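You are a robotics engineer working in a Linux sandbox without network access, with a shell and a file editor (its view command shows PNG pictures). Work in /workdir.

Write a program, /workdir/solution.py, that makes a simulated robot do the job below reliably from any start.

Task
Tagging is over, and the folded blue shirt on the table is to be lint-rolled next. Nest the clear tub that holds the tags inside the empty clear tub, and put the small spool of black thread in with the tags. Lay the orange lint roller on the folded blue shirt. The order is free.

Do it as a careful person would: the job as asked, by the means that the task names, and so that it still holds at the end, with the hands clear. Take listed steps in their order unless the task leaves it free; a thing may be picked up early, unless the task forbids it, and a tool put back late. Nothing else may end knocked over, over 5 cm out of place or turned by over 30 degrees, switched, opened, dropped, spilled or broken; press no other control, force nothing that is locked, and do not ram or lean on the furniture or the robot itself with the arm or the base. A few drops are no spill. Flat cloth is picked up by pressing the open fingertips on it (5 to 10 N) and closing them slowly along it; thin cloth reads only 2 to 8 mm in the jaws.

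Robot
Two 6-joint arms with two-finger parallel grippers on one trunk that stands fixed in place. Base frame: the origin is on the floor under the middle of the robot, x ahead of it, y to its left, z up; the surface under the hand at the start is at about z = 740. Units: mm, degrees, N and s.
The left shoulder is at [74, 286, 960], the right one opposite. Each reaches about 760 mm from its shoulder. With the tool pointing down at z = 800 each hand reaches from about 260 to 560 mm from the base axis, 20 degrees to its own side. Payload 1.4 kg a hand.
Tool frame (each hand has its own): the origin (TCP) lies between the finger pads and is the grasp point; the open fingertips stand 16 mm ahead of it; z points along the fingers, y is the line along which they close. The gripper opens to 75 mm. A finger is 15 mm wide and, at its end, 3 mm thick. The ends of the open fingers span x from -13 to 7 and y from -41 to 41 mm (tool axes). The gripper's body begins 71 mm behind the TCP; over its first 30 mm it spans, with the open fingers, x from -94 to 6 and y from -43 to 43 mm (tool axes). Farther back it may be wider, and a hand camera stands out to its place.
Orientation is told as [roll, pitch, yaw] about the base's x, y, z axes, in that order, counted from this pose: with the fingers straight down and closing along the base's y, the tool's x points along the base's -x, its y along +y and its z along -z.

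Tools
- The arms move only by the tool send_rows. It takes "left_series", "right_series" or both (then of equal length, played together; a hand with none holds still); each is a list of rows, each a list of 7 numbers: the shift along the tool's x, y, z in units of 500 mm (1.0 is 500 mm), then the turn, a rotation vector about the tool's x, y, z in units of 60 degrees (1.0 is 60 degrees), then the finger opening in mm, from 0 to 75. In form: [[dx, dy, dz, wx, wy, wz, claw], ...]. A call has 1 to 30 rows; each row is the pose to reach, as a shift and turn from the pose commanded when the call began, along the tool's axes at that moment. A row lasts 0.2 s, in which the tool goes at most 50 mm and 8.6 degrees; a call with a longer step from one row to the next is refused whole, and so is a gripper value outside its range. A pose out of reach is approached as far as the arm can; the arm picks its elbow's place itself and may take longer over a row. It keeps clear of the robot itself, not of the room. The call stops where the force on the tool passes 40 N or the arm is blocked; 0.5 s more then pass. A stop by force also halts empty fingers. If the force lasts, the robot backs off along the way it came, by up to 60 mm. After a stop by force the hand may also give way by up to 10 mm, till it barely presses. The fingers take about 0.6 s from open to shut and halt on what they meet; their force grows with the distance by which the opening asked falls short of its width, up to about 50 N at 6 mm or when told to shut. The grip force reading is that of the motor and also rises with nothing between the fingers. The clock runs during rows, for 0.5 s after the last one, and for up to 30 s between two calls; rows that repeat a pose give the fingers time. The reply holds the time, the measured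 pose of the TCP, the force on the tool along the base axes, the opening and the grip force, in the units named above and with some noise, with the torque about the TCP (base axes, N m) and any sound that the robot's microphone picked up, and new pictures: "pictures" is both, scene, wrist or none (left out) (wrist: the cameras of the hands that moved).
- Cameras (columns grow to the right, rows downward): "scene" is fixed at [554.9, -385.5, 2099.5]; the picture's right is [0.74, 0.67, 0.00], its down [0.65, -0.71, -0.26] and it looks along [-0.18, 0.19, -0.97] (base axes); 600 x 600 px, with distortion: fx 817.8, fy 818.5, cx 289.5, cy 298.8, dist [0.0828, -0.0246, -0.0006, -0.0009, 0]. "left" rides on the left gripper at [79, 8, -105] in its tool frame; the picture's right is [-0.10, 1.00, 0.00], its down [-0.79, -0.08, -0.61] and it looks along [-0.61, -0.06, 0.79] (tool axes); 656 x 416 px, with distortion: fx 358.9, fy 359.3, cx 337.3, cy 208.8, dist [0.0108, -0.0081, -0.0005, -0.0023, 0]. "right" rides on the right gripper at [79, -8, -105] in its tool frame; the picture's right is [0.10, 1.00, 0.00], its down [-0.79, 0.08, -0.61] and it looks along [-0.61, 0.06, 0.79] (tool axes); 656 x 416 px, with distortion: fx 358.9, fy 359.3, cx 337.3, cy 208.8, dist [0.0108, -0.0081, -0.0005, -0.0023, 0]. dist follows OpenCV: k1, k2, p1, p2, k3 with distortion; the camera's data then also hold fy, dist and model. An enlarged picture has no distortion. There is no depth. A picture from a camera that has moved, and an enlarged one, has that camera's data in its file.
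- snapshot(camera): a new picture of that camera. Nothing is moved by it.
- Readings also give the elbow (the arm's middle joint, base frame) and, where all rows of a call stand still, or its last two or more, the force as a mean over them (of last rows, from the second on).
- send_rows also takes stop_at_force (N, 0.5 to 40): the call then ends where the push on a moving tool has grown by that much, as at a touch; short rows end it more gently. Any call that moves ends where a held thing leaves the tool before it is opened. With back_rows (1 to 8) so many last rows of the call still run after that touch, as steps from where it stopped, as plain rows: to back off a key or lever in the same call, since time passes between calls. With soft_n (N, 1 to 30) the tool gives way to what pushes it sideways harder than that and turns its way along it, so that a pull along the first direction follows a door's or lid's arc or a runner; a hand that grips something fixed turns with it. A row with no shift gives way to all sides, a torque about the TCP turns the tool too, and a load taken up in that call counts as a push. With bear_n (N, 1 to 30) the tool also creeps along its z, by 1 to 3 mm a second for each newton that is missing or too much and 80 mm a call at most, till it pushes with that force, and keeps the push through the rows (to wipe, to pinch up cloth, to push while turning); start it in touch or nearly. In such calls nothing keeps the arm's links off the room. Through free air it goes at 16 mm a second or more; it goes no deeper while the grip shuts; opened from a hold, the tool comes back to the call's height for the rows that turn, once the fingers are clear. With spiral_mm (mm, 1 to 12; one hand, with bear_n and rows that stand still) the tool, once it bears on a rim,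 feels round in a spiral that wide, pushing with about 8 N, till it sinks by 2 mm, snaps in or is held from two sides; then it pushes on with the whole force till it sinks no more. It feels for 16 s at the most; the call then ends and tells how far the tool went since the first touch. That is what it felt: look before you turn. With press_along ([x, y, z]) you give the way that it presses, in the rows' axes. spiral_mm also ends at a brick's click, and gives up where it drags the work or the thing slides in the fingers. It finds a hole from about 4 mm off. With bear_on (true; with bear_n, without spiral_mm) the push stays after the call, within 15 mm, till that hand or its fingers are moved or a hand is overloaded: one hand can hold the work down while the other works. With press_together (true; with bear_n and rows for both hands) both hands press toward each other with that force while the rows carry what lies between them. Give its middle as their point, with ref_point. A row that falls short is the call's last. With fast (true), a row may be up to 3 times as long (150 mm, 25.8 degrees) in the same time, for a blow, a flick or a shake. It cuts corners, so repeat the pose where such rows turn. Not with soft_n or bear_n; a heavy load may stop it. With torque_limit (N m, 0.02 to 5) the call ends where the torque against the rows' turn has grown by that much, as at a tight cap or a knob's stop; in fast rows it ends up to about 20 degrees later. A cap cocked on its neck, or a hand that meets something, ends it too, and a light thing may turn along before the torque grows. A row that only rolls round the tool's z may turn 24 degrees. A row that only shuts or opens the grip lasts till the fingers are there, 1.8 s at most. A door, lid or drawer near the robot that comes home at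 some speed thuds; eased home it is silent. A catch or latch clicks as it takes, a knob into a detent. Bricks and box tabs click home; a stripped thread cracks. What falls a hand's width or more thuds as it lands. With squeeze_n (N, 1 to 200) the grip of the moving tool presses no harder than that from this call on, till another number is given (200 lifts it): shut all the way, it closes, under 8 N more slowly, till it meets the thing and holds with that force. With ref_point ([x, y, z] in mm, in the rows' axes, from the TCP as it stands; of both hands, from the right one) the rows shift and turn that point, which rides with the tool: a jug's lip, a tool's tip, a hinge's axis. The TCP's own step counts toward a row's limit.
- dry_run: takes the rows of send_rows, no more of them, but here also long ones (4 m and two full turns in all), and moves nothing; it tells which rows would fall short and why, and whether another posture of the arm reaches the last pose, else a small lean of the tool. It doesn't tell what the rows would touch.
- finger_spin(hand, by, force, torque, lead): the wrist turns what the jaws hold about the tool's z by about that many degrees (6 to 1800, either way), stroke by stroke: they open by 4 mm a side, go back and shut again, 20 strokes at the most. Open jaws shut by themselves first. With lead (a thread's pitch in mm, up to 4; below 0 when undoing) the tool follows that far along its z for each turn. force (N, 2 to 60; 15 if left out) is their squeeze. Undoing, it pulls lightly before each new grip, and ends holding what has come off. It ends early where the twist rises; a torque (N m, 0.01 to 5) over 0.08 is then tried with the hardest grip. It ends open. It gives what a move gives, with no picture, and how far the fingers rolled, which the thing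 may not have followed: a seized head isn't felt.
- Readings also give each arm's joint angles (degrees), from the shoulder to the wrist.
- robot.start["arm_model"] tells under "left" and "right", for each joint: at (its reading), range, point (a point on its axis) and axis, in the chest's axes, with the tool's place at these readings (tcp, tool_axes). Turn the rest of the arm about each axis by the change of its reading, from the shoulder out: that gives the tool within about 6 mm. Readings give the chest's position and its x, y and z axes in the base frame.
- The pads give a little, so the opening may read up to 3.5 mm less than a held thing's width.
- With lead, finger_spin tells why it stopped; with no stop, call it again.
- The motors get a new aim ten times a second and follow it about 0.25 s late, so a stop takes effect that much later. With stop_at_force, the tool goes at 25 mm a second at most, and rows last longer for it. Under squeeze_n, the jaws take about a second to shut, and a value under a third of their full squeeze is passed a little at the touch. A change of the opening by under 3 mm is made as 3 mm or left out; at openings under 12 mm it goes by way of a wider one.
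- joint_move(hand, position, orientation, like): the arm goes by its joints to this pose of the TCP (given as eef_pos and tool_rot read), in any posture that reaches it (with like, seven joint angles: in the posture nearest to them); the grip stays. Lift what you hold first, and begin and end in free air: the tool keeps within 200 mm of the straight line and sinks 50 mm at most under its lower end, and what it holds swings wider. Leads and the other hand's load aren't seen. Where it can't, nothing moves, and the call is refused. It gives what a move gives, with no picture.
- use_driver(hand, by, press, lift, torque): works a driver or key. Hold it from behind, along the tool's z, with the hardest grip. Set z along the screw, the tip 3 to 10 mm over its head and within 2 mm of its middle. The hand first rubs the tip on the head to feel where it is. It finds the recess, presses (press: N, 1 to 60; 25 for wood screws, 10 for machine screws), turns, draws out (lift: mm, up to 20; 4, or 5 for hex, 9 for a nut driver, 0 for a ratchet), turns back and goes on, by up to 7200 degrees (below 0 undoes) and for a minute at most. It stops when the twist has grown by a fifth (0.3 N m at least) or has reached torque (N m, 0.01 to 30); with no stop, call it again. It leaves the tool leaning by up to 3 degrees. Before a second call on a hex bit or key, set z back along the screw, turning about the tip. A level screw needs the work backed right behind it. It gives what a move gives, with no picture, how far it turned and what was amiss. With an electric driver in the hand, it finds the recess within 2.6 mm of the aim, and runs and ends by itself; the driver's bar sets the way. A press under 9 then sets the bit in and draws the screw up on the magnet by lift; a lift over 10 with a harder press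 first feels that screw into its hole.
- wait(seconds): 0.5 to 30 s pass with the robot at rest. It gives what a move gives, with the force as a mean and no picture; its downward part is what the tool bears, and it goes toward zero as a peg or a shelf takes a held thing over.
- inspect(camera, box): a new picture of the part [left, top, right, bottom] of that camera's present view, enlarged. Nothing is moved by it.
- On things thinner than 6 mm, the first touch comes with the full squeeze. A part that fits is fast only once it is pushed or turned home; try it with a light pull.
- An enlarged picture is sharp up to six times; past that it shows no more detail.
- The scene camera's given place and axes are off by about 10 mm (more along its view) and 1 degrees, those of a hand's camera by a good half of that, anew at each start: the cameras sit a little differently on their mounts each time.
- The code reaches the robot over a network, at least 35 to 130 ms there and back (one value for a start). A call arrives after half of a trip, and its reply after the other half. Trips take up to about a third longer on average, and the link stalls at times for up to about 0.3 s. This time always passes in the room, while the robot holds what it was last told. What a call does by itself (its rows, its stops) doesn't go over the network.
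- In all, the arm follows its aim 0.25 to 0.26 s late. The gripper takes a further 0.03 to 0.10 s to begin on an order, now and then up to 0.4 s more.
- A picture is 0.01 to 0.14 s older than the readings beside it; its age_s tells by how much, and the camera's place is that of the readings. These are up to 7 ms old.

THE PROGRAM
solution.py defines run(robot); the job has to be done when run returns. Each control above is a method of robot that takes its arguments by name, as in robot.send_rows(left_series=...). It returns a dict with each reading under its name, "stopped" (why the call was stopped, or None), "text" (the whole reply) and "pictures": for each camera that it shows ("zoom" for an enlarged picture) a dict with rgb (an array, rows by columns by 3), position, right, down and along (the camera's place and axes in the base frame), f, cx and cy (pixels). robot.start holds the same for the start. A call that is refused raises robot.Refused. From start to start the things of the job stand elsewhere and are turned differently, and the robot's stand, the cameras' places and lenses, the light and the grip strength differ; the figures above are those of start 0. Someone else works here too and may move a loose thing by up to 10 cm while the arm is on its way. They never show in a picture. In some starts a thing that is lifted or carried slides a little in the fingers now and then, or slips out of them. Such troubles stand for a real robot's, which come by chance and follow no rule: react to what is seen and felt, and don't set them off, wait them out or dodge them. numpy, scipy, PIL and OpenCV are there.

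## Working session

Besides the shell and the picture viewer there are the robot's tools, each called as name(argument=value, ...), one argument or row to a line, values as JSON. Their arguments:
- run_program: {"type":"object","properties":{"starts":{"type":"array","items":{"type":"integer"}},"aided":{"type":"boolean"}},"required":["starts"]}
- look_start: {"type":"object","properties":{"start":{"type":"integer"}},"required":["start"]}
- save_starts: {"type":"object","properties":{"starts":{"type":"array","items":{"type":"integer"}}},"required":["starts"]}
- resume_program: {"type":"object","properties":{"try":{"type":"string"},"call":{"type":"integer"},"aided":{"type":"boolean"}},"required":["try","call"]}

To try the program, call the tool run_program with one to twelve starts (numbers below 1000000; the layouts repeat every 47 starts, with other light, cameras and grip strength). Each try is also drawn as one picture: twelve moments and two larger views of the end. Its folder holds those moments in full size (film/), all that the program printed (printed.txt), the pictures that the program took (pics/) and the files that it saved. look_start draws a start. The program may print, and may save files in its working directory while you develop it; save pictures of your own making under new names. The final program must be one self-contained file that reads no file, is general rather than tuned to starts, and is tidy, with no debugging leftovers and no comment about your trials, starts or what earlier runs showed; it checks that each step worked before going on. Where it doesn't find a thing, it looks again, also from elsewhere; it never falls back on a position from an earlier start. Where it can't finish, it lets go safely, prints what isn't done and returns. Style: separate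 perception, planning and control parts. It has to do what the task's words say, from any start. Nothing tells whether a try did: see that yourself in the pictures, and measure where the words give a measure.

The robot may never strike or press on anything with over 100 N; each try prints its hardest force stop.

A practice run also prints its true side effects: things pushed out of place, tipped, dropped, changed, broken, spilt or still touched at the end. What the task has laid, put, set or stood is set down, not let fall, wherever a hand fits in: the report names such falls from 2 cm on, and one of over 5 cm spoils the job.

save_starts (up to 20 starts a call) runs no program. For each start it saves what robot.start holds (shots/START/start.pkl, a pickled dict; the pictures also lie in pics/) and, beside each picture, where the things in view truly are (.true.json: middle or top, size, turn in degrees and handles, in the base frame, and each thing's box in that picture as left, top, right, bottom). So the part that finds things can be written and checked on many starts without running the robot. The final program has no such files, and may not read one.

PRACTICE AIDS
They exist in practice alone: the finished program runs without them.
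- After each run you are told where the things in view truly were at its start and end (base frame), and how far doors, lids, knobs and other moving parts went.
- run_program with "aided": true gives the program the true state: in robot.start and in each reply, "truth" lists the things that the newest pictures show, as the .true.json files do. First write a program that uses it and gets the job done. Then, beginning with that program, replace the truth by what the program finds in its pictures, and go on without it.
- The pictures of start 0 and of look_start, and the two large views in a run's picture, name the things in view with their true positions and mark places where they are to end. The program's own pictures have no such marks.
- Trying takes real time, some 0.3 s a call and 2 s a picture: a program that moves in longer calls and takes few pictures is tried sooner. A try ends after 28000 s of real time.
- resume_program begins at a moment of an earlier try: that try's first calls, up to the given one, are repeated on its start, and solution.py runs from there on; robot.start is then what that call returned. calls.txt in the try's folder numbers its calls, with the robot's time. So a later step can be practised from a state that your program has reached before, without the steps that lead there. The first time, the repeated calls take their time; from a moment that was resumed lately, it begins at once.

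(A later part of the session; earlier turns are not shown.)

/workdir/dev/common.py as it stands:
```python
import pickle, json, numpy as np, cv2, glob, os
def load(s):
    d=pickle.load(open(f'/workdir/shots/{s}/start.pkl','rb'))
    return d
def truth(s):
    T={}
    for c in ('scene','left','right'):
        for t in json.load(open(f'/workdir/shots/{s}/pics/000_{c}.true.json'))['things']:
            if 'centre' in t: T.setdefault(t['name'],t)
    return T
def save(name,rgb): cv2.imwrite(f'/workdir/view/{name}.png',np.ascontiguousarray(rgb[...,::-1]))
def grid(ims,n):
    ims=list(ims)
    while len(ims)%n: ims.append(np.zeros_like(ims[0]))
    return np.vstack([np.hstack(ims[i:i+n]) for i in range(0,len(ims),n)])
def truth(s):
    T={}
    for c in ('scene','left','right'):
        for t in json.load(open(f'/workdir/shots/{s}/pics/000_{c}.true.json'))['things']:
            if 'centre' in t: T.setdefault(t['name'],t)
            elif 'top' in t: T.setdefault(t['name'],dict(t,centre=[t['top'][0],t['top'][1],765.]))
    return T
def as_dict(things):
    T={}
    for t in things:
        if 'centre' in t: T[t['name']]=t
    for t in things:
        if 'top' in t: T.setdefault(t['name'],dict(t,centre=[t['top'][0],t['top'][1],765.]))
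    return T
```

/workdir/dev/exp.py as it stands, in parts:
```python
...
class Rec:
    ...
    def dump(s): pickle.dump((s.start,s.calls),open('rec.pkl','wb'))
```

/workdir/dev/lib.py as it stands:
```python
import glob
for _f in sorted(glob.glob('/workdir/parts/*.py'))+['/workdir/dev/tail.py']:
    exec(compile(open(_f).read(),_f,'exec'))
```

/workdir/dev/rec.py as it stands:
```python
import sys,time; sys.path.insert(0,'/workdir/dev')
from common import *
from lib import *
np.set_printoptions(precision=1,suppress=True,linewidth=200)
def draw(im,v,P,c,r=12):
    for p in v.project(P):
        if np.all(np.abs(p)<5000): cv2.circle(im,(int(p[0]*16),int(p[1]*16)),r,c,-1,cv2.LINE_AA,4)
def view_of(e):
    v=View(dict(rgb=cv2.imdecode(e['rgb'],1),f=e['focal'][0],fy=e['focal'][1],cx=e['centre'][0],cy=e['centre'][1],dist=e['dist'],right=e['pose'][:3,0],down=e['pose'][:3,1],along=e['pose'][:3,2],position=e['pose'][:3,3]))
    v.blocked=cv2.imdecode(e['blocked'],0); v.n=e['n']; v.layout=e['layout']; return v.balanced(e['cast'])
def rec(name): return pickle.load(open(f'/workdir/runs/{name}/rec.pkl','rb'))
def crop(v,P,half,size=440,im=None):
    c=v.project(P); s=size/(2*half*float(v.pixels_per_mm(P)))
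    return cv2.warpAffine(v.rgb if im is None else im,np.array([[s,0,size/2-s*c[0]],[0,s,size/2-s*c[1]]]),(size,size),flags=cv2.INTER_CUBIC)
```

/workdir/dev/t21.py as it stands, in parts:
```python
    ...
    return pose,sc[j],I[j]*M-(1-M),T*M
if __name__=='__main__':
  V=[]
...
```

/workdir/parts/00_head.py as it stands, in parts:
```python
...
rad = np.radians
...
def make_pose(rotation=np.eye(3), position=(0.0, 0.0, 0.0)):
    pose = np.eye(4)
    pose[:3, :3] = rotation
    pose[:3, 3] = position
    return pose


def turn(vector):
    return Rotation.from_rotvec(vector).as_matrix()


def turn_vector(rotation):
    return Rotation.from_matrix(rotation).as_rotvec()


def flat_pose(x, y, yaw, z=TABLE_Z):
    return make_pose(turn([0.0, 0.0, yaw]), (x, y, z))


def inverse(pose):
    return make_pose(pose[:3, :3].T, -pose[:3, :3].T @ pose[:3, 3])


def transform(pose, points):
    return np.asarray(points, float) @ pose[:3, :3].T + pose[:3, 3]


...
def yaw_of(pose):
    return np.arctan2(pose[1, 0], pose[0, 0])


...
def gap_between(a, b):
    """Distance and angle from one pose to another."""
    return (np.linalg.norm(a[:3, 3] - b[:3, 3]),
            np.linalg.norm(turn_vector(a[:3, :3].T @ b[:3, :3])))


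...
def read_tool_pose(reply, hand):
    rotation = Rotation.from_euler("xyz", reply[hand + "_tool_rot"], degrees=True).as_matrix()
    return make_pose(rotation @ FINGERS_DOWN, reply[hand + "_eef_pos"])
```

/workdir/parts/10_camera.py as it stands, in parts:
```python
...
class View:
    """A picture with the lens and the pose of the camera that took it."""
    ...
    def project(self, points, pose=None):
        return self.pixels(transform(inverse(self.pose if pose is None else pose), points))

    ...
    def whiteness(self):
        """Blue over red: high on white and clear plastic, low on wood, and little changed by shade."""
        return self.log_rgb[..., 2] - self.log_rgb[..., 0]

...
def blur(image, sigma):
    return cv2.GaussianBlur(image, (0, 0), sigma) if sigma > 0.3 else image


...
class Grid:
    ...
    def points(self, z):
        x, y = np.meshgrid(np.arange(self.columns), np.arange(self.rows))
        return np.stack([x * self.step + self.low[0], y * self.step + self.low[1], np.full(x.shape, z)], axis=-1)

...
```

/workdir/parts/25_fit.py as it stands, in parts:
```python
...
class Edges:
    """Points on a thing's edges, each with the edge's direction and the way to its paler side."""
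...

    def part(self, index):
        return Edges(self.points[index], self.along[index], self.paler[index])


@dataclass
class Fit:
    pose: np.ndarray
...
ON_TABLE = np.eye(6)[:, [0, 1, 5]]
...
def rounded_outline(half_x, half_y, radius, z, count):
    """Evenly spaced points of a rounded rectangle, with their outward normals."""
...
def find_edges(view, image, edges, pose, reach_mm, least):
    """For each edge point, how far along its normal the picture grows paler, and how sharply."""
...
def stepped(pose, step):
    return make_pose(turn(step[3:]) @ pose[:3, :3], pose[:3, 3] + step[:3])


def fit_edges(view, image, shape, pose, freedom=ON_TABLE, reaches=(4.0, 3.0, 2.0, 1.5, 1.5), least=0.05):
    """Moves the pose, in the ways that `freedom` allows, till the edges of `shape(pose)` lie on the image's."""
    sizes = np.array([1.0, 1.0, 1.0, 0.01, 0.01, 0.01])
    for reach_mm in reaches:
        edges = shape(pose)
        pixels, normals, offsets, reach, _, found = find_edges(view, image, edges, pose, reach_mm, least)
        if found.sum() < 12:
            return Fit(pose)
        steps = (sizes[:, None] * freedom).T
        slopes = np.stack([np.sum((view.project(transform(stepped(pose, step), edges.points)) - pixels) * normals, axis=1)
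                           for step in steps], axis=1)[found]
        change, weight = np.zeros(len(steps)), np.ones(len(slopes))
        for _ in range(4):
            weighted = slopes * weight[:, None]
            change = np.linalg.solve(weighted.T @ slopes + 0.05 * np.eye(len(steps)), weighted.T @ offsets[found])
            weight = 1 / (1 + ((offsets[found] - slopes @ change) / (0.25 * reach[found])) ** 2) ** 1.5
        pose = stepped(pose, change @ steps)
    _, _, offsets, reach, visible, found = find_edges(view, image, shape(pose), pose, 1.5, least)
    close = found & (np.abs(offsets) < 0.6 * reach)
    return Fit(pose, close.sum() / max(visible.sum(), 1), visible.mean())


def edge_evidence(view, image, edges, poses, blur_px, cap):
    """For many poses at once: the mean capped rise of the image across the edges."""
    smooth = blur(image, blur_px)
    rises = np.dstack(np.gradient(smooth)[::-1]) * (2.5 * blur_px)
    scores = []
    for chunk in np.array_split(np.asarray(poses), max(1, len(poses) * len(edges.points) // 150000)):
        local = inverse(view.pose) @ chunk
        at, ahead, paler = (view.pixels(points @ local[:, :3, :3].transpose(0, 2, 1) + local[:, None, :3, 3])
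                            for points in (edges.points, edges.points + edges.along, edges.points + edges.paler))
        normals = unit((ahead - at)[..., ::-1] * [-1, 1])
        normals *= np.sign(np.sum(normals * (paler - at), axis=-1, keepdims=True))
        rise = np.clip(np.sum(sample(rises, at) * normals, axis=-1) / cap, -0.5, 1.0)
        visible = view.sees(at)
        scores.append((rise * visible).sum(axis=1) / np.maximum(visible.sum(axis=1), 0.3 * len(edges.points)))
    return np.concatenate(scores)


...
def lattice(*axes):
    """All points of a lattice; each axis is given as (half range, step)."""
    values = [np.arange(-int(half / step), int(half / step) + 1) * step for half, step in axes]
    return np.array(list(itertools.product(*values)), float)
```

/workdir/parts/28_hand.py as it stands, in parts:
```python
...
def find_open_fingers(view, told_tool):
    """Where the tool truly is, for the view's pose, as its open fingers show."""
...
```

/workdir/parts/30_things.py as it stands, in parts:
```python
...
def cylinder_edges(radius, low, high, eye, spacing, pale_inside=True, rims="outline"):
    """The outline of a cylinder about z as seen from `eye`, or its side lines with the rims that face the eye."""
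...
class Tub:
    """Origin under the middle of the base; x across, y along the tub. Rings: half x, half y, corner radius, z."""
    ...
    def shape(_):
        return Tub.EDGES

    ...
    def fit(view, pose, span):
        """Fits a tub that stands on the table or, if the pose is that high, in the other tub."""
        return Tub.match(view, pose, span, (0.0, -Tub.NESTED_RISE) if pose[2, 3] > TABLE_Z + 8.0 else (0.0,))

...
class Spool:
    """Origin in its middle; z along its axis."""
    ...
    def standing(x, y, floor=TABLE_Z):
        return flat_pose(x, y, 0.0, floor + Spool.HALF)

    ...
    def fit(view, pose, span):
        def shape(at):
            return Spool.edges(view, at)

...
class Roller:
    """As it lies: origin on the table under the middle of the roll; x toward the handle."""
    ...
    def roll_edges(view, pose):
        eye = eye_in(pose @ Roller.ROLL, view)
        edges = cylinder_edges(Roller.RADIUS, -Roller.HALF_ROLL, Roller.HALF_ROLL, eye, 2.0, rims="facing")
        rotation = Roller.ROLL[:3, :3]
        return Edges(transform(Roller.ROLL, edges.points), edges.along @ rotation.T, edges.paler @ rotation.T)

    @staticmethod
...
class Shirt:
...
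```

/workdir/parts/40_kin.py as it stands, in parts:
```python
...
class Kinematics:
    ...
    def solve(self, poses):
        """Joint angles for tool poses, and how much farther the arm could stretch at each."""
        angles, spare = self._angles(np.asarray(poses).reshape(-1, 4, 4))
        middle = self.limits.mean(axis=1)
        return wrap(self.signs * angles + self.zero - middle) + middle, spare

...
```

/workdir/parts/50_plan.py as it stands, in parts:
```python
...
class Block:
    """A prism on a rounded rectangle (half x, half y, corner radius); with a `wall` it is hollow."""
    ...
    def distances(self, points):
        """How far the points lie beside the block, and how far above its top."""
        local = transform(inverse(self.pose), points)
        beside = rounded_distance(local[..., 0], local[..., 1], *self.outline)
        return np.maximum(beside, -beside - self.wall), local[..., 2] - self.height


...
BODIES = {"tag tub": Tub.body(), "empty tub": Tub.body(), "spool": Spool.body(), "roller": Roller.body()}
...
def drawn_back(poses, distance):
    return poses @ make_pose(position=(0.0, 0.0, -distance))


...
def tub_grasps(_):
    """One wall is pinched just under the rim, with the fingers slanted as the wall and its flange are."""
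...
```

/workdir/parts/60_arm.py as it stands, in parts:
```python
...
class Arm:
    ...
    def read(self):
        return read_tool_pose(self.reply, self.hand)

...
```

View /workdir/view/a.png

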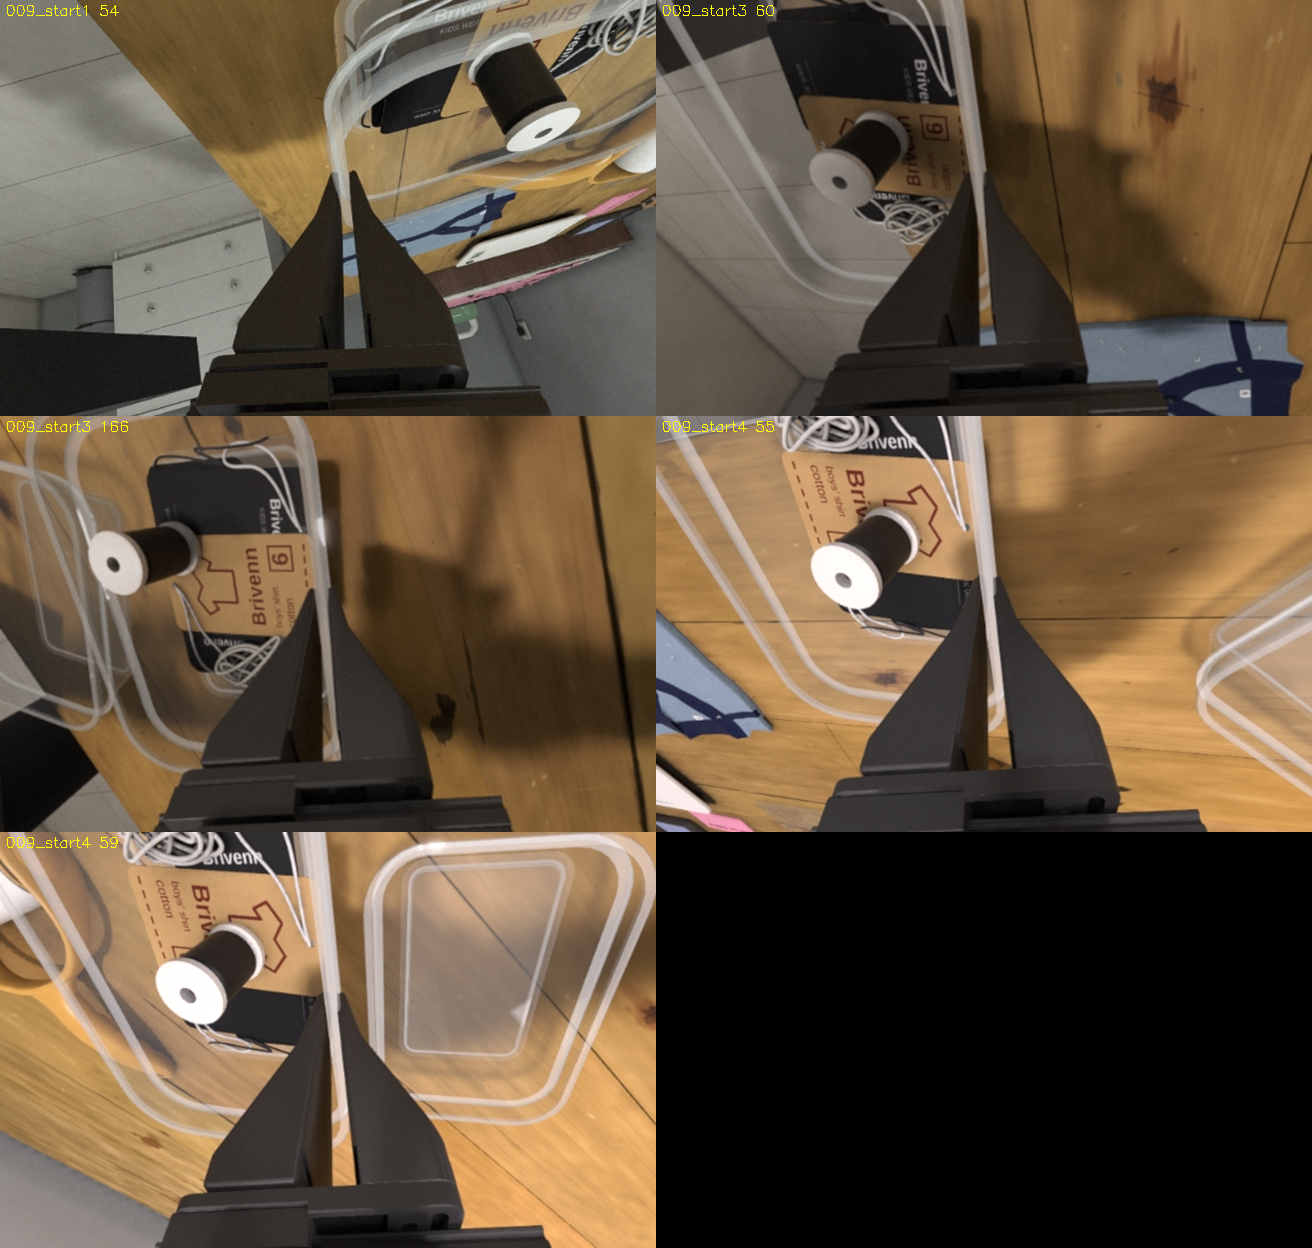

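```bash
cd /workdir/dev; cat > lay.py <<'EOF'
from rec import *
def true_layout(s):
    T=truth(s); L={}
    for n,k in (('tag tub','tag tub'),('empty tub','lower plastic tub')): L[n]=flat_pose(*T[k]['centre'][:2],rad(T[k]['yaw']))
    L['spool']=Spool.standing(*T['thread spool']['centre'][:2]); t=T['lint roller']; L['roller']=flat_pose(*t['centre'][:2],rad(t['yaw']-90))@flat_pose(-86,0,0,0)
    c=np.array(T['folded blue shirt']['centre'][:2]); L['shirt']=Shirt(c+rounded_outline(125,110,15,0,24)[0][:,:2]@turn([0,0,-.35])[:2,:2].T,True)
    return L
EOF
cat > t31.py <<'EOF'
from lay import *
B=Block(flat_pose(40,0,0,0),(120,433,1),860)
for s in range(40):
    L=true_layout(s); d={n:B.distances(transform(L[n],BODIES[n]))[0].min() for n in BODIES}
    if min(d.values())<130: print(s,{n:round(v) for n,v in d.items()}, L['empty tub'][:2,3], np.degrees(yaw_of(L['empty tub'])))
EOF
python3 t31.py; python3 - <<'EOF'
import json
for s in (0,3):
    print([ (t['name'],t.get('centre') or t.get('top'), t.get('size')) for t in json.load(open(f'/workdir/shots/{s}/pics/000_scene.true.json'))['things']])
EOF
cat /workdir/runs/009_start3/log.txt | cut -c1-220 | sed -n 1,75p
```

```text
0 {'tag tub': 118, 'empty tub': 160, 'spool': 144, 'roller': 358} [417. 193.] 118.00000000000001
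2 {'tag tub': 154, 'empty tub': 86, 'spool': 186, 'roller': 312} [289. 561.] -25.0
3 {'tag tub': 109, 'empty tub': -35, 'spool': 294, 'roller': 276} [171. 471.] -168.0
4 {'tag tub': 51, 'empty tub': 143, 'spool': 115, 'roller': 356} [397. 180.] -43.0
6 {'tag tub': 104, 'empty tub': 269, 'spool': 122, 'roller': 298} [509. 107.] -161.0
8 {'tag tub': 211, 'empty tub': 113, 'spool': 246, 'roller': 429} [343. 184.] 172.0
10 {'tag tub': 108, 'empty tub': 311, 'spool': 201, 'roller': 407} [556. 245.] 153.0
12 {'tag tub': 53, 'empty tub': 212, 'spool': 145, 'roller': 411} [467. 143.] -132.0
18 {'tag tub': 187, 'empty tub': 115, 'spool': 161, 'roller': 436} [352. 202.] -15.999999999999996
22 {'tag tub': 232, 'empty tub': 135, 'spool': 116, 'roller': 201} [372. 229.] -164.0
24 {'tag tub': 175, 'empty tub': 95, 'spool': 144, 'roller': 245} [332. 144.] 164.0
27 {'tag tub': 210, 'empty tub': 93, 'spool': 100, 'roller': 201} [348.  49.] 77.0
29 {'tag tub': 252, 'empty tub': 139, 'spool': 95, 'roller': 201} [390. 260.] -85.0
30 {'tag tub': 241, 'empty tub': 73, 'spool': 115, 'roller': 201} [302. 140.] 173.0
31 {'tag tub': 115, 'empty tub': 68, 'spool': 241, 'roller': 332} [310. 493.] 154.0
35 {'tag tub': 149, 'empty tub': 162, 'spool': 84, 'roller': 201} [418. 170.] -51.0
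37 {'tag tub': 73, 'empty tub': 79, 'spool': 137, 'roller': 334} [316. 193.] 15.999999999999996
39 {'tag tub': 150, 'empty tub': 87, 'spool': 125, 'roller': 378} [339. 197.] 84.0
[('tag tub', [369.0, -82.0, 765.0], [125.0, 179.0, 51.0]), ('lower plastic tub', [417.0, 193.0, 742.0], [86.0, 140.0]), ('thread spool', [317.0, -341.0, 761.0], [28.0, 28.0, 43.0]), ('tag tub', [369.0, -82.0, 742.0], [86.0, 140.0]), ('lint roller', [576.0, -113.0, 763.0], [118.0, 216.0, 47.0]), ('folded blue shirt', [403.0, -481.0, 742.0], None), ('tag string', [333.0, -49.0, 748.0], None), ('hank of tag string', [314.0, -88.0, 753.0], None), ('bare black tag card', [353.0, -70.0, 746.0], [55.0, 90.0, 1.0]), ('bare black tag card', [351.0, -70.0, 745.0], [55.0, 90.0, 1.0]), ('strung brown hang tag', [358.0, -82.0, 747.0], [55.0, 90.0, 1.0]), ('bare black tag card', [381.0, -71.0, 743.0], [55.0, 90.0, 1.0]), ('strung black hang tag', [392.0, -83.0, 747.0], [55.0, 90.0, 1.0]), ('tag string', [412.0, -113.0, 746.0], None), ('lower plastic tub', [417.0, 193.0, 765.0], [125.0, 179.0, 51.0]), ('length of tag string', [430.0, -79.0, 744.0], None)]
[('tag tub', [360.0, 197.0, 765.0], [125.0, 179.0, 51.0]), ('lower plastic tub', [171.0, 471.0, 742.0], [86.0, 140.0]), ('thread spool', [467.0, 74.0, 761.0], [28.0, 28.0, 43.0]), ('tag tub', [360.0, 197.0, 742.0], [86.0, 140.0]), ('lint roller', [487.0, 467.0, 763.0], [118.0, 216.0, 47.0]), ('folded blue shirt', [660.0, 51.0, 742.0], None), ('lower plastic tub', [171.0, 471.0, 765.0], [125.0, 179.0, 51.0]), ('length of tag string', [320.0, 242.0, 744.0], None), ('tag string', [357.0, 250.0, 746.0], None), ('strung black hang tag', [347.0, 215.0, 747.0], [55.0, 90.0, 1.0]), ('bare black tag card', [344.0, 200.0, 743.0], [55.0, 90.0, 1.0]), ('bare black tag card',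 [348.0, 195.0, 745.0], [55.0, 90.0, 1.0]), ('strung brown hang tag', [367.0, 188.0, 747.0], [55.0, 90.0, 1.0]), ('bare black tag card', [361.0, 177.0, 746.0], [55.0, 90.0, 1.0]), ('sticky roll', [542.0, 401.0, 763.0], None), ('tag string', [357.0, 148.0, 748.0], None)]
@11 tubs (((empty tub) [173.0 469.5] 0.93 0.81) ((tag tub) [357.5 191.0] 0.94 0.65) ((empty tub tag tub) [357.5 192.0] 0.89 0.65))
@11 spool (([461.5 65.2 761.3] True 0.98) ([390.0 156.5 769.3] True 0.52) ([368.6 205.5 769.3] True 0.40))
@11 roller ([542.2 391.8] 0.99 0.28)
@11 look left 0.73 [-1.1 -6.1 4.4] 1.56 1
@11 look right 0.00 [0.0 0.0 0.0] 0.00 1
@13 look right 0.00 [0.0 0.0 0.0] 0.00 1
@15 look right 0.46 [73.2 -45.5 -39.8] 3.1 2
@16 layout {tag tub: [332.0 197.3 741.1], empty tub: [160.3 483.9 740.7], spool: [430.2 66.9 762.5], roller: [525.6 389.5 740.3], shirt: ([658.0 42.0] True)} (False False False)
@16 plan spool left False 0.00 28.0 tilt 0.00 [458.5 65.2 767.3] [357.5 191.0 769.3] (838.0 839.0 839.0)
@19 look left 0.89 [-32.6 -17.3 -6.3] 0.85 2
@19 confirm spool [0.5 -0.3 0.0] 0.18 0.74 1.00
@21 look left 0.80 [-0.7 0.6 -0.6] 0.04 3
@21 confirm spool [-0.2 0.2 0.0] 0.29 0.82 1.00
@23   move [-0.1 -0.1 2.2] 0.19
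@24   move [0.0 0.8 -1.2] 0.20
@25 gap 26.8 (9.3 -3.9 1.30)
@26 gap 26.8 (3.9 -1.40 -1.50)
@27 look left 0.85 [1.0 1.4 -1.0] 0.21 3
@28 gap 26.8 (7.1 -2.90 -0.50)
@28 lookout [-30.0 -30.0 0.0]
@31 look left 0.87 [2.5 0.5 1.6] 0.20 3
@31 confirm tag tub [0.3 0.4 0.0] 0.00 0.96 0.52
@32 gap 26.8 (-1.30 -0.30 1.30)
@33   move [-0.8 0.2 -1.6] 0.12
@34 down [-0.7 -0.1 -4.6] 26.8 (0.60 0.50 0.90)
@47 tubs (((empty tub) [173.0 469.5] 0.94 0.81) ((tag tub) [357.5 191.0] 0.94 0.65) ((empty tub tag tub) [357.5 192.0] 0.89 0.65))
@47 spool (([358.9 189.4 769.3] True 1.00) ([379.1 203.9 762.0] False 0.53) ([390.1 156.4 769.3] True 0.49))
@47 roller ([542.2 391.8] 0.99 0.28)
@47 layout {tag tub: [342.2 175.0 739.5], empty tub: [174.2 463.7 738.1], spool: [343.7 173.5 768.8], roller: [538.3 364.7 737.1], shirt: ([658.0 42.0] True)} (True False False)
@47 plan tag tub left False 1.69 5.5 tilt 13.0 [410.6 222.7 796.8] [173.0 469.5 756.0] (866.0 867.0 868.0 868.0 868.0 868.0)
@50 look left 0.79 [2.2 -1.7 -0.7] 0.50 4
@50 confirm tag tub [0.7 0.1 0.0] 0.00 0.96 0.33
@52 look left 0.76 [-0.0 0.2 0.3] 0.12 5
@52 confirm tag tub [-0.3 -0.4 0.0] 0.50 0.95 0.35
@54   move [-1.0 0.2 -1.3] 0.27
@55   move [-1.6 0.6 -1.8] 0.32
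@56   move [-1.9 1.0 -0.6] 0.41
@57   move [3.8 -0.4 0.5] 0.83
@58 gap 4.6 (-0.90 0.70 0.00)
@59 gap 4.6 (0.50 -0.70 -1.70)
@60 look left 0.69 [-0.1 0.6 -0.3] 0.15 5
@60 held [-6.1 -3.4 -12.3] [-6.7 2.3 0.6] 0.15 0.45
@61 gap 4.8 (8.2 -0.20 0.10)
@61 lookout [0.0 0.0 0.0]
@62 look left 0.75 [4.2 -1.9 -1.4] 1.07 5
@62 held [-1.4 -2.3 -3.7] [-8.8 2.1 1.8] 0.62 0.41
@62 confirm empty tub [13.6 -3.3 0.0] 5.5 0.00 0.00
@62 tubs ()
@63 gap 4.4 (-4.8 1.80 -0.90)
@64   move [0.3 1.6 -1.4] 0.10
@65 down [-0.9 0.6 -1.5] 4.6 (0.00 0.00 1.10)
@78 tubs (((empty tub) [173.0 469.5] 0.93 0.81) ((tag tub) [355.5 193.5] 0.93 0.65) ((empty tub tag tub) [355.5 194.5] 0.89 0.65))
@78 spool (([317.4 189.1 769.3] True 0.82) ([339.7 242.1 762.0] False 0.51) ([379.9 159.2 769.3] True 0.48))
@78 roller ([542.2 391.8] 0.99 0.28)
@78 layout {empty tub: [170.9 461.3 739.7], tag tub: [337.0 175.2 740.4], spool: [299.1 173.3 770.2], roller: [534.9 362.3 736.0], shirt: ([658.0 42.0] True)} (True False False)
@78 plan tag tub left False 1.70 5.5 tilt 13.0 [408.9 224.8 796.8] [173.0 469.5 756.0] (866.0 867.0 868.0 868.0 868.0 868.0)
@81 look left 0.81 [0.7 0.4 -0.8] 0.41 5
@81 confirm tag tub [0.7 0.1 0.0] 0.00 0.96 0.33
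@83 look left 0.77 [-0.2 -0.1 0.9] 0.35 5
@83 confirm tag tub [0.0 0.0 0.0] 0.00 0.95 0.35
@85   move [0.7 2.7 -1.9] 0.16
@86   move [0.3 -1.7 -0.1] 0.09
@87 gap 4.4 (-4.0 0.70 0.90)
@88 gap 4.4 (-1.30 0.90 -2.70)
@89 look left 0.69 [-0.6 -0.1 -0.7] 0.09 5
@89 held [7.2 1.3 -6.1] [-5.8 -1.3 -3.6] 0.14 0.45
@90 gap 4.8 (8.6 -1.10 1.00)
@90 lookout [0.0 0.0 0.0]
@91 look left 0.74 [2.5 -1.5 0.0] 0.68 5
@91 held [1.4 -2.4 -5.1] [-7.5 1.5 2.1] 0.52 0.42
@91 confirm empty tub [-16.5 -10.9 0.0] 5.5 0.00 0.00
@91 tubs ()
@92 gap 4.6 (-3.8 -3.3 -0.90)
@93   move [0.7 -0.7 -2.2] 0.10
@94 down [1.2 1.1 0.4] 4.6 (-0.50 0.10 1.90)
```

```bash
cd /workdir && python3 - <<'EOF'
import re
p='parts/25_fit.py'; s=open(p).read()
old=s[s.index('def fit_edges('):s.index('def edge_evidence(')]
new='''def fit_edges(view, image, shape, pose, freedom=ON_TABLE, reaches=(4.0, 3.0, 2.0, 1.5, 1.5), least=0.05):
    """Moves the pose till the edges of `shape(pose)` lie on the image's.

    The columns of `freedom` are the steps that it may take; the shorter one is, the more it is held back.
    """
    steps = freedom.T * [1.0, 1.0, 1.0, 0.01, 0.01, 0.01]
    total = np.zeros(len(steps))
    for reach_mm in reaches:
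        edges = shape(pose)
        pixels, normals, offsets, reach, _, found = find_edges(view, image, edges, pose, reach_mm, least)
        if found.sum() < 12:
            return Fit(pose)
        motions = [view.project(transform(stepped(pose, step), edges.points)) - pixels for step in steps]
        slopes = np.sum(np.array(motions) * normals, axis=2).T[found]
        change, weight = np.zeros(len(steps)), np.ones(len(slopes))
        for _ in range(4):
            weighted = slopes * weight[:, None]
            change = np.linalg.solve(weighted.T @ slopes + 0.05 * np.eye(len(steps)),
                                     weighted.T @ offsets[found] - 0.05 * total)
            weight = 1 / (1 + ((offsets[found] - slopes @ change) / (0.25 * reach[found])) ** 2) ** 1.5
        pose, total = stepped(pose, change @ steps), total + change
    _, _, offsets, reach, visible, found = find_edges(view, image, shape(pose), pose, 1.5, least)
    close = found & (np.abs(offsets) < 0.6 * reach)
    return Fit(pose, close.sum() / max(visible.sum(), 1), visible.mean())


'''
s=s.replace(old,new)
s=s.replace('''    def part(self, index):
        return Edges(self.points[index], self.along[index], self.paler[index])
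''','''    def part(self, index):
        return Edges(self.points[index], self.along[index], self.paler[index])

    def moved(self, pose):
        return Edges(transform(pose, self.points), self.along @ pose[:3, :3].T, self.paler @ pose[:3, :3].T)
''')
open(p,'w').write(s)
p='parts/30_things.py'; s=open(p).read()
s=s.replace('''        edges = cylinder_edges(Roller.RADIUS, -Roller.HALF_ROLL, Roller.HALF_ROLL, eye, 2.0, rims="facing")
        rotation = Roller.ROLL[:3, :3]
        return Edges(transform(Roller.ROLL, edges.points), edges.along @ rotation.T, edges.paler @ rotation.T)
''','''        edges = cylinder_edges(Roller.RADIUS, -Roller.HALF_ROLL, Roller.HALF_ROLL, eye, 2.0, rims="facing")
        return edges.moved(Roller.ROLL)
''')
open(p,'w').write(s)
EOF
cd dev; cat > held.py <<'EOF'
from rec import *
def held_cases():
    out=[]
    for name in ('009_start1','009_start3','009_start4','009_start2'):
        st,calls,LOG=rec(name); lines=open(f'/workdir/runs/{name}/log.txt').read().splitlines()
        V={e['n']:e for e in LOG if e['kind']=='look'}
        for i,l in enumerate(lines):
            if ' held ' not in l: continue
            n=int(l.split()[0][1:]); j=max(k for k in range(i) if ' plan ' in lines[k]); hand=lines[j].split()[3]
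            m=int(lines[j].split()[0][1:]); lay=[e for e in LOG if e['kind']=='layout' and e['n']<=m][-1]['layout']
            so=[int(x.split()[0][1:]) for x in lines[j:i] if 'confirm tag tub' in x][-1]
            v0=view_of(V[so]); told=inverse(View(st['pictures'][hand]).read_pose)@read_tool_pose(st,hand)
            b=v0.blocked; v0.blocked=b*0; tool0=find_open_fingers(v0,v0.pose@told).pose; mount=inverse(v0.pose)@tool0; v0.blocked=b
            tub=Tub.fit(v0,lay['tag tub'],12).pose; g=inverse(tub)@drawn_back(tool0,-60)
            G=min(tub_grasps(0),key=lambda G:gap_between(G.tool,g)[0]+100*gap_between(G.tool,g)[1])
            v=view_of(V[n]); out.append((name,n,v,v.pose@mount,G.tool))
    return out
if __name__=='__main__':
    C=held_cases(); pickle.dump([(a,b,v.__dict__,t,g) for a,b,v,t,g in C],open('held.pkl','wb')); print(len(C))
EOF
python3 held.py; cat > t32.py <<'EOF'
from rec import *
def cases():
    for a,b,d,t,g in pickle.load(open('held.pkl','rb')):
        v=View.__new__(View); v.__dict__=d; yield a,b,v,t,g
def fit_held(view,pose,tool,image,sd):
    pinch=tool@make_pose(position=(0.,0.,10.)); edges=Tub.EDGES.moved(inverse(pinch)@pose)
    moves=[make_pose(turn(swing),shift) for swing in rad(lattice((18,1.5),(15,1.5),(0,1))) for shift in lattice((0,1),(2,2),(4,4))]
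    poses=pinch@np.array(moves)
    best=poses[np.argmax(edge_evidence(view,image,edges.part(np.s_[::2]),poses,2.5,0.12))]
    fr=np.kron(np.eye(2),tool[:3,:3])*sd
    f=fit_edges(view,blur(image,.7),lambda _:edges,best,fr)
    return f,inverse(pinch)@f.pose,edges
if __name__=='__main__':
  ims=[]
  for name,n,v,tool,g in cases():
    s='%s %3d'%(name,n)
    for im in (v.whiteness(),np.ascontiguousarray(v.log_rgb[...,2])):
        f,c,edges=fit_held(v,tool@inverse(g),tool,im,np.array([.02,.03,.03,.2,.2,.05]))
        s+=' | %s %s %.2f'%(c[:3,3],np.degrees(turn_vector(c[:3,:3])),f.share)
    print(s); I=v.rgb.copy(); draw(I,v,transform(f.pose,edges.points),(255,0,0),16); ims.append(I)
  save('a',grid([ims[i] for i in (0,5,9,10,13,15)],2))
EOF
python3 t32.py
```

```text
Traceback (most recent call last):
  File "/workdir/dev/held.py", line 19, in <module>
    C=held_cases(); pickle.dump([(a,b,v.__dict__,t,g) for a,b,v,t,g in C],open('held.pkl','wb')); print(len(C))
  File "/workdir/dev/held.py", line 12, in held_cases
    v0=view_of(V[so]); told=inverse(View(st['pictures'][hand]).read_pose)@read_tool_pose(st,hand)
                                         ~~~~~~~~~~~~~~^^^^^^
KeyError: 'tub'
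Traceback (most recent call last):
  File "/workdir/dev/t32.py", line 15, in <module>
    for name,n,v,tool,g in cases():
                           ~~~~~^^
  File "/workdir/dev/t32.py", line 3, in cases
    for a,b,d,t,g in pickle.load(open('held.pkl','rb')):
                                 ~~~~^^^^^^^^^^^^^^^^^
FileNotFoundError: [Errno 2] No such file or directory: 'held.pkl'
```

View /workdir/view/a.png

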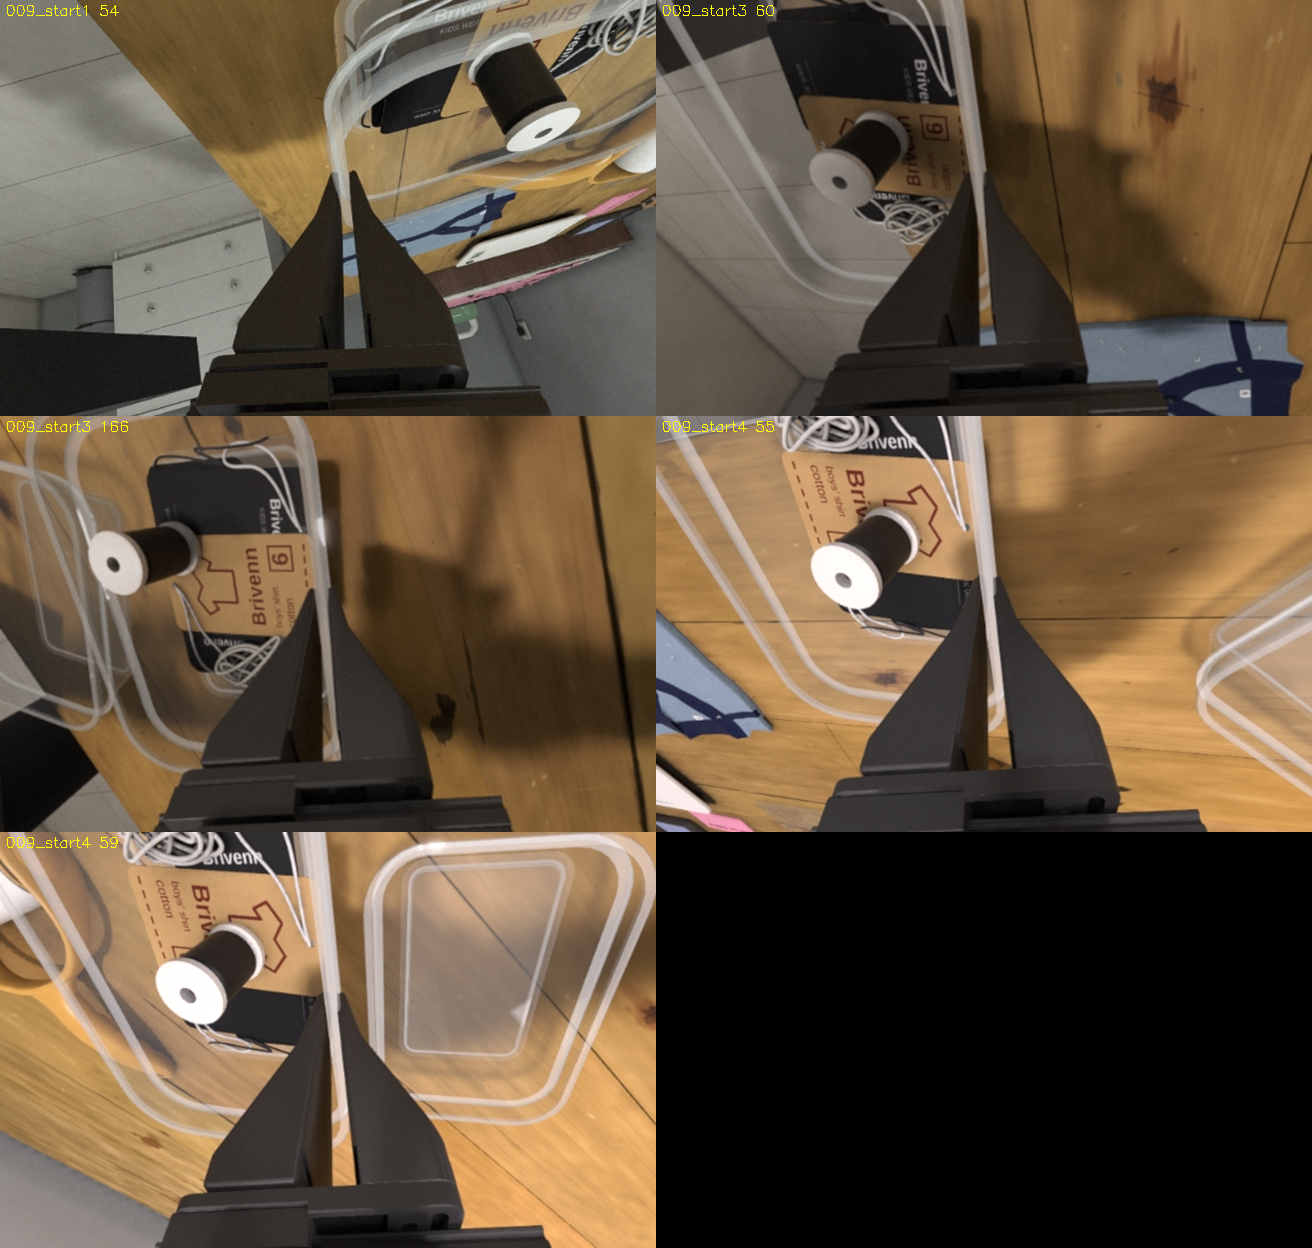

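```bash
cd /workdir/dev; sed -i 's/hand=lines\[j\].split()\[3\]/hand=lines[j].split()[4]/' held.py; python3 held.py && python3 t32.py
```

```text
17
009_start1  54 | [-0. -2. -4.] [-0.1  5.   0. ] 0.50 | [-0.  -1.9  3.9] [ 1.2 -0.6  0.1] 0.54
009_start1 100 | [ 0.1 -0.1  4.1] [-0.5 -2.1 -0.3] 0.55 | [-0.  -1.9 -0.1] [-0.3  0.2  0.1] 0.67
009_start1 156 | [ 0.1 -2.  -3.9] [ 0.5  4.2 -0.1] 0.59 | [-0. -2.  4.] [ 1.2 -0.5  0.1] 0.57
009_start1 185 | [-0.  -0.1  3.9] [-0.1 -1.1 -0.1] 0.61 | [-0.  -0.1  4. ] [-0.3 -0.5 -0.1] 0.63
009_start1 214 | [ 0.  -1.9  4. ] [ 0.4 -1.6 -0. ] 0.55 | [ 0.  -0.1  4. ] [-0.3 -0.6 -0.1] 0.65
009_start3  60 | [-0.  2.  0.] [ 1.4  1.5 -0. ] 0.09 | [-0.   0.1  4. ] [2.4 0.8 0.1] 0.81
009_start3  62 | [-0.  0. -4.] [ 5.6 -0.1 -0.1] 0.50 | [-0.  -0.2 -4. ] [ 5.5 -0.1 -0.3] 0.70
009_start3  89 | [-0.   1.8 -4. ] [ 2.8  0.1 -0.1] 0.09 | [-0.   0.1  0. ] [ 3.8 -0.5 -0. ] 0.59
009_start3  91 | [ 0. -2. -0.] [ 4.4 -0.4 -0.1] 0.33 | [-0. -2. -4.] [ 2.8  0.1 -0.1] 0.51
009_start3 166 | [0.  0.1 4. ] [ 2.8 -1.1  0.1] 0.62 | [ 0.   0.1 -0. ] [ 1.2 -0.5  0.1] 0.75
009_start3 168 | [ 0.   0.1 -4. ] [ 3.  -1.5  0.2] 0.76 | [ 0.1 -0.1  4. ] [ 6.1 -2.5  0.2] 0.75
009_start4  55 | [0.  2.  0.1] [0.  0.3 0.2] 0.87 | [ 0.   1.9 -4. ] [-1.6  0.7  0.1] 0.80
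009_start4  59 | [0.  2.1 4. ] [ 1.2 -0.3  0.1] 0.87 | [ 0.   1.9 -4. ] [-2.   0.5  0.1] 0.80
009_start2 281 | [0.  0.1 4. ] [6.2 1.6 0.3] 0.86 | [0.  0.1 4. ] [6.1 1.6 0.2] 0.86
009_start2 285 | [0.  0.1 4. ] [6.2 1.5 0.3] 0.86 | [0.  0.1 4. ] [6.2 1.5 0.2] 0.85
009_start2 344 | [ 0.   1.8 -0. ] [ 2.8  0.3 -0.1] 0.83 | [-0.   0.2 -0. ] [2.1 0.1 0. ] 0.94
009_start2 348 | [ 0.   1.8 -0. ] [ 2.8  0.3 -0. ] 0.81 | [-0.   0.2 -0. ] [2.1 0.  0.1] 0.94
```

```bash
cd /workdir/dev; sed -i 's/for shift in lattice((0,1),(2,2),(4,4))/for shift in lattice((0,1),(0,1),(0,1))/; s/np.array(\[.02,.03,.03,.2,.2,.05\])/np.array([.05,.1,.1,.5,.5,.15])/' t32.py; python3 t32.py
```

```text
009_start1  54 | [-0.6 -0.3 -1. ] [0.3 4.2 0.5] 0.50 | [-0.  -0.5 -0.1] [0.4 2.6 0. ] 0.67
009_start1 100 | [ 0.3 -0.6  0.7] [-0.2 -1.2 -0.6] 0.56 | [ 0.1 -0.4 -0.1] [-0.1 -0.3 -0.3] 0.67
009_start1 156 | [-0.4 -0.5 -0.9] [0.6 3.5 0.3] 0.56 | [-0.4 -0.5 -0.9] [0.6 3.8 0.3] 0.64
009_start1 185 | [ 0.4 -0.5  0.8] [ 0.1 -0.5 -0.6] 0.62 | [ 0.4 -0.4  0.3] [ 0.3 -0.2 -0.4] 0.67
009_start1 214 | [-0.3 -0.4 -0.5] [-3.1 -6.3 -0. ] 0.34 | [ 0.4 -0.4  0.5] [-0.1  0.3 -0.6] 0.69
009_start3  60 | [0.  0.4 0. ] [0.7 1.4 0. ] 0.10 | [ 0.  -0.4 -0.1] [0.5 1.2 0.2] 0.87
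009_start3  62 | [-0.1 -0.1 -0.1] [ 7.2 -1.1 -1. ] 0.62 | [-0.1 -0.6 -0.1] [ 6.9 -0.9 -0.9] 0.92
009_start3  89 | [-0.   0.5  0.2] [ 4.5 -1.2  0.3] 0.15 | [-0.1  0.4 -0. ] [ 3.9 -0.7 -0.2] 0.69
009_start3  91 | [-0.  -0.1  0. ] [ 5.2  0.1 -0.6] 0.46 | [-0.1  0.  -0.2] [ 5.1 -1.  -1.6] 0.75
009_start3 166 | [ 0.1  0.6 -0. ] [ 1.5 -0.6  0.2] 0.67 | [0.  0.5 0. ] [ 1.4 -0.5  0.2] 0.79
009_start3 168 | [0.1 0.8 0. ] [ 4.8 -2.1  0.4] 0.74 | [ 0.1  0.2 -0.1] [ 4.5 -2.   0.4] 0.78
009_start4  55 | [ 0.  1. -0.] [-0.4  0.2  0.4] 0.84 | [0.  0.1 0.1] [-0.8  0.   0.3] 0.84
009_start4  59 | [0.  0.2 0.1] [-1.1 -0.   0.3] 0.82 | [0.  0.2 0.1] [-1.2  0.   0.3] 0.83
009_start2 281 | [ 0.1 -0.3  0.3] [4.4 2.  1.2] 0.90 | [ 0.1 -0.6  0.2] [4.3 2.  1.2] 0.95
009_start2 285 | [ 0.1 -0.3  0.3] [4.5 2.  1.2] 0.89 | [ 0.1 -0.5  0.2] [4.3 2.  1.2] 0.92
009_start2 344 | [-0.   0.4 -0.1] [ 2.2  0.1 -0. ] 0.85 | [-0.   0.5  0.2] [ 2.3  0.1 -0. ] 0.94
009_start2 348 | [-0.   0.5 -0. ] [2.3 0.1 0. ] 0.86 | [-0.   0.5  0.1] [2.3 0.1 0. ] 0.94
```

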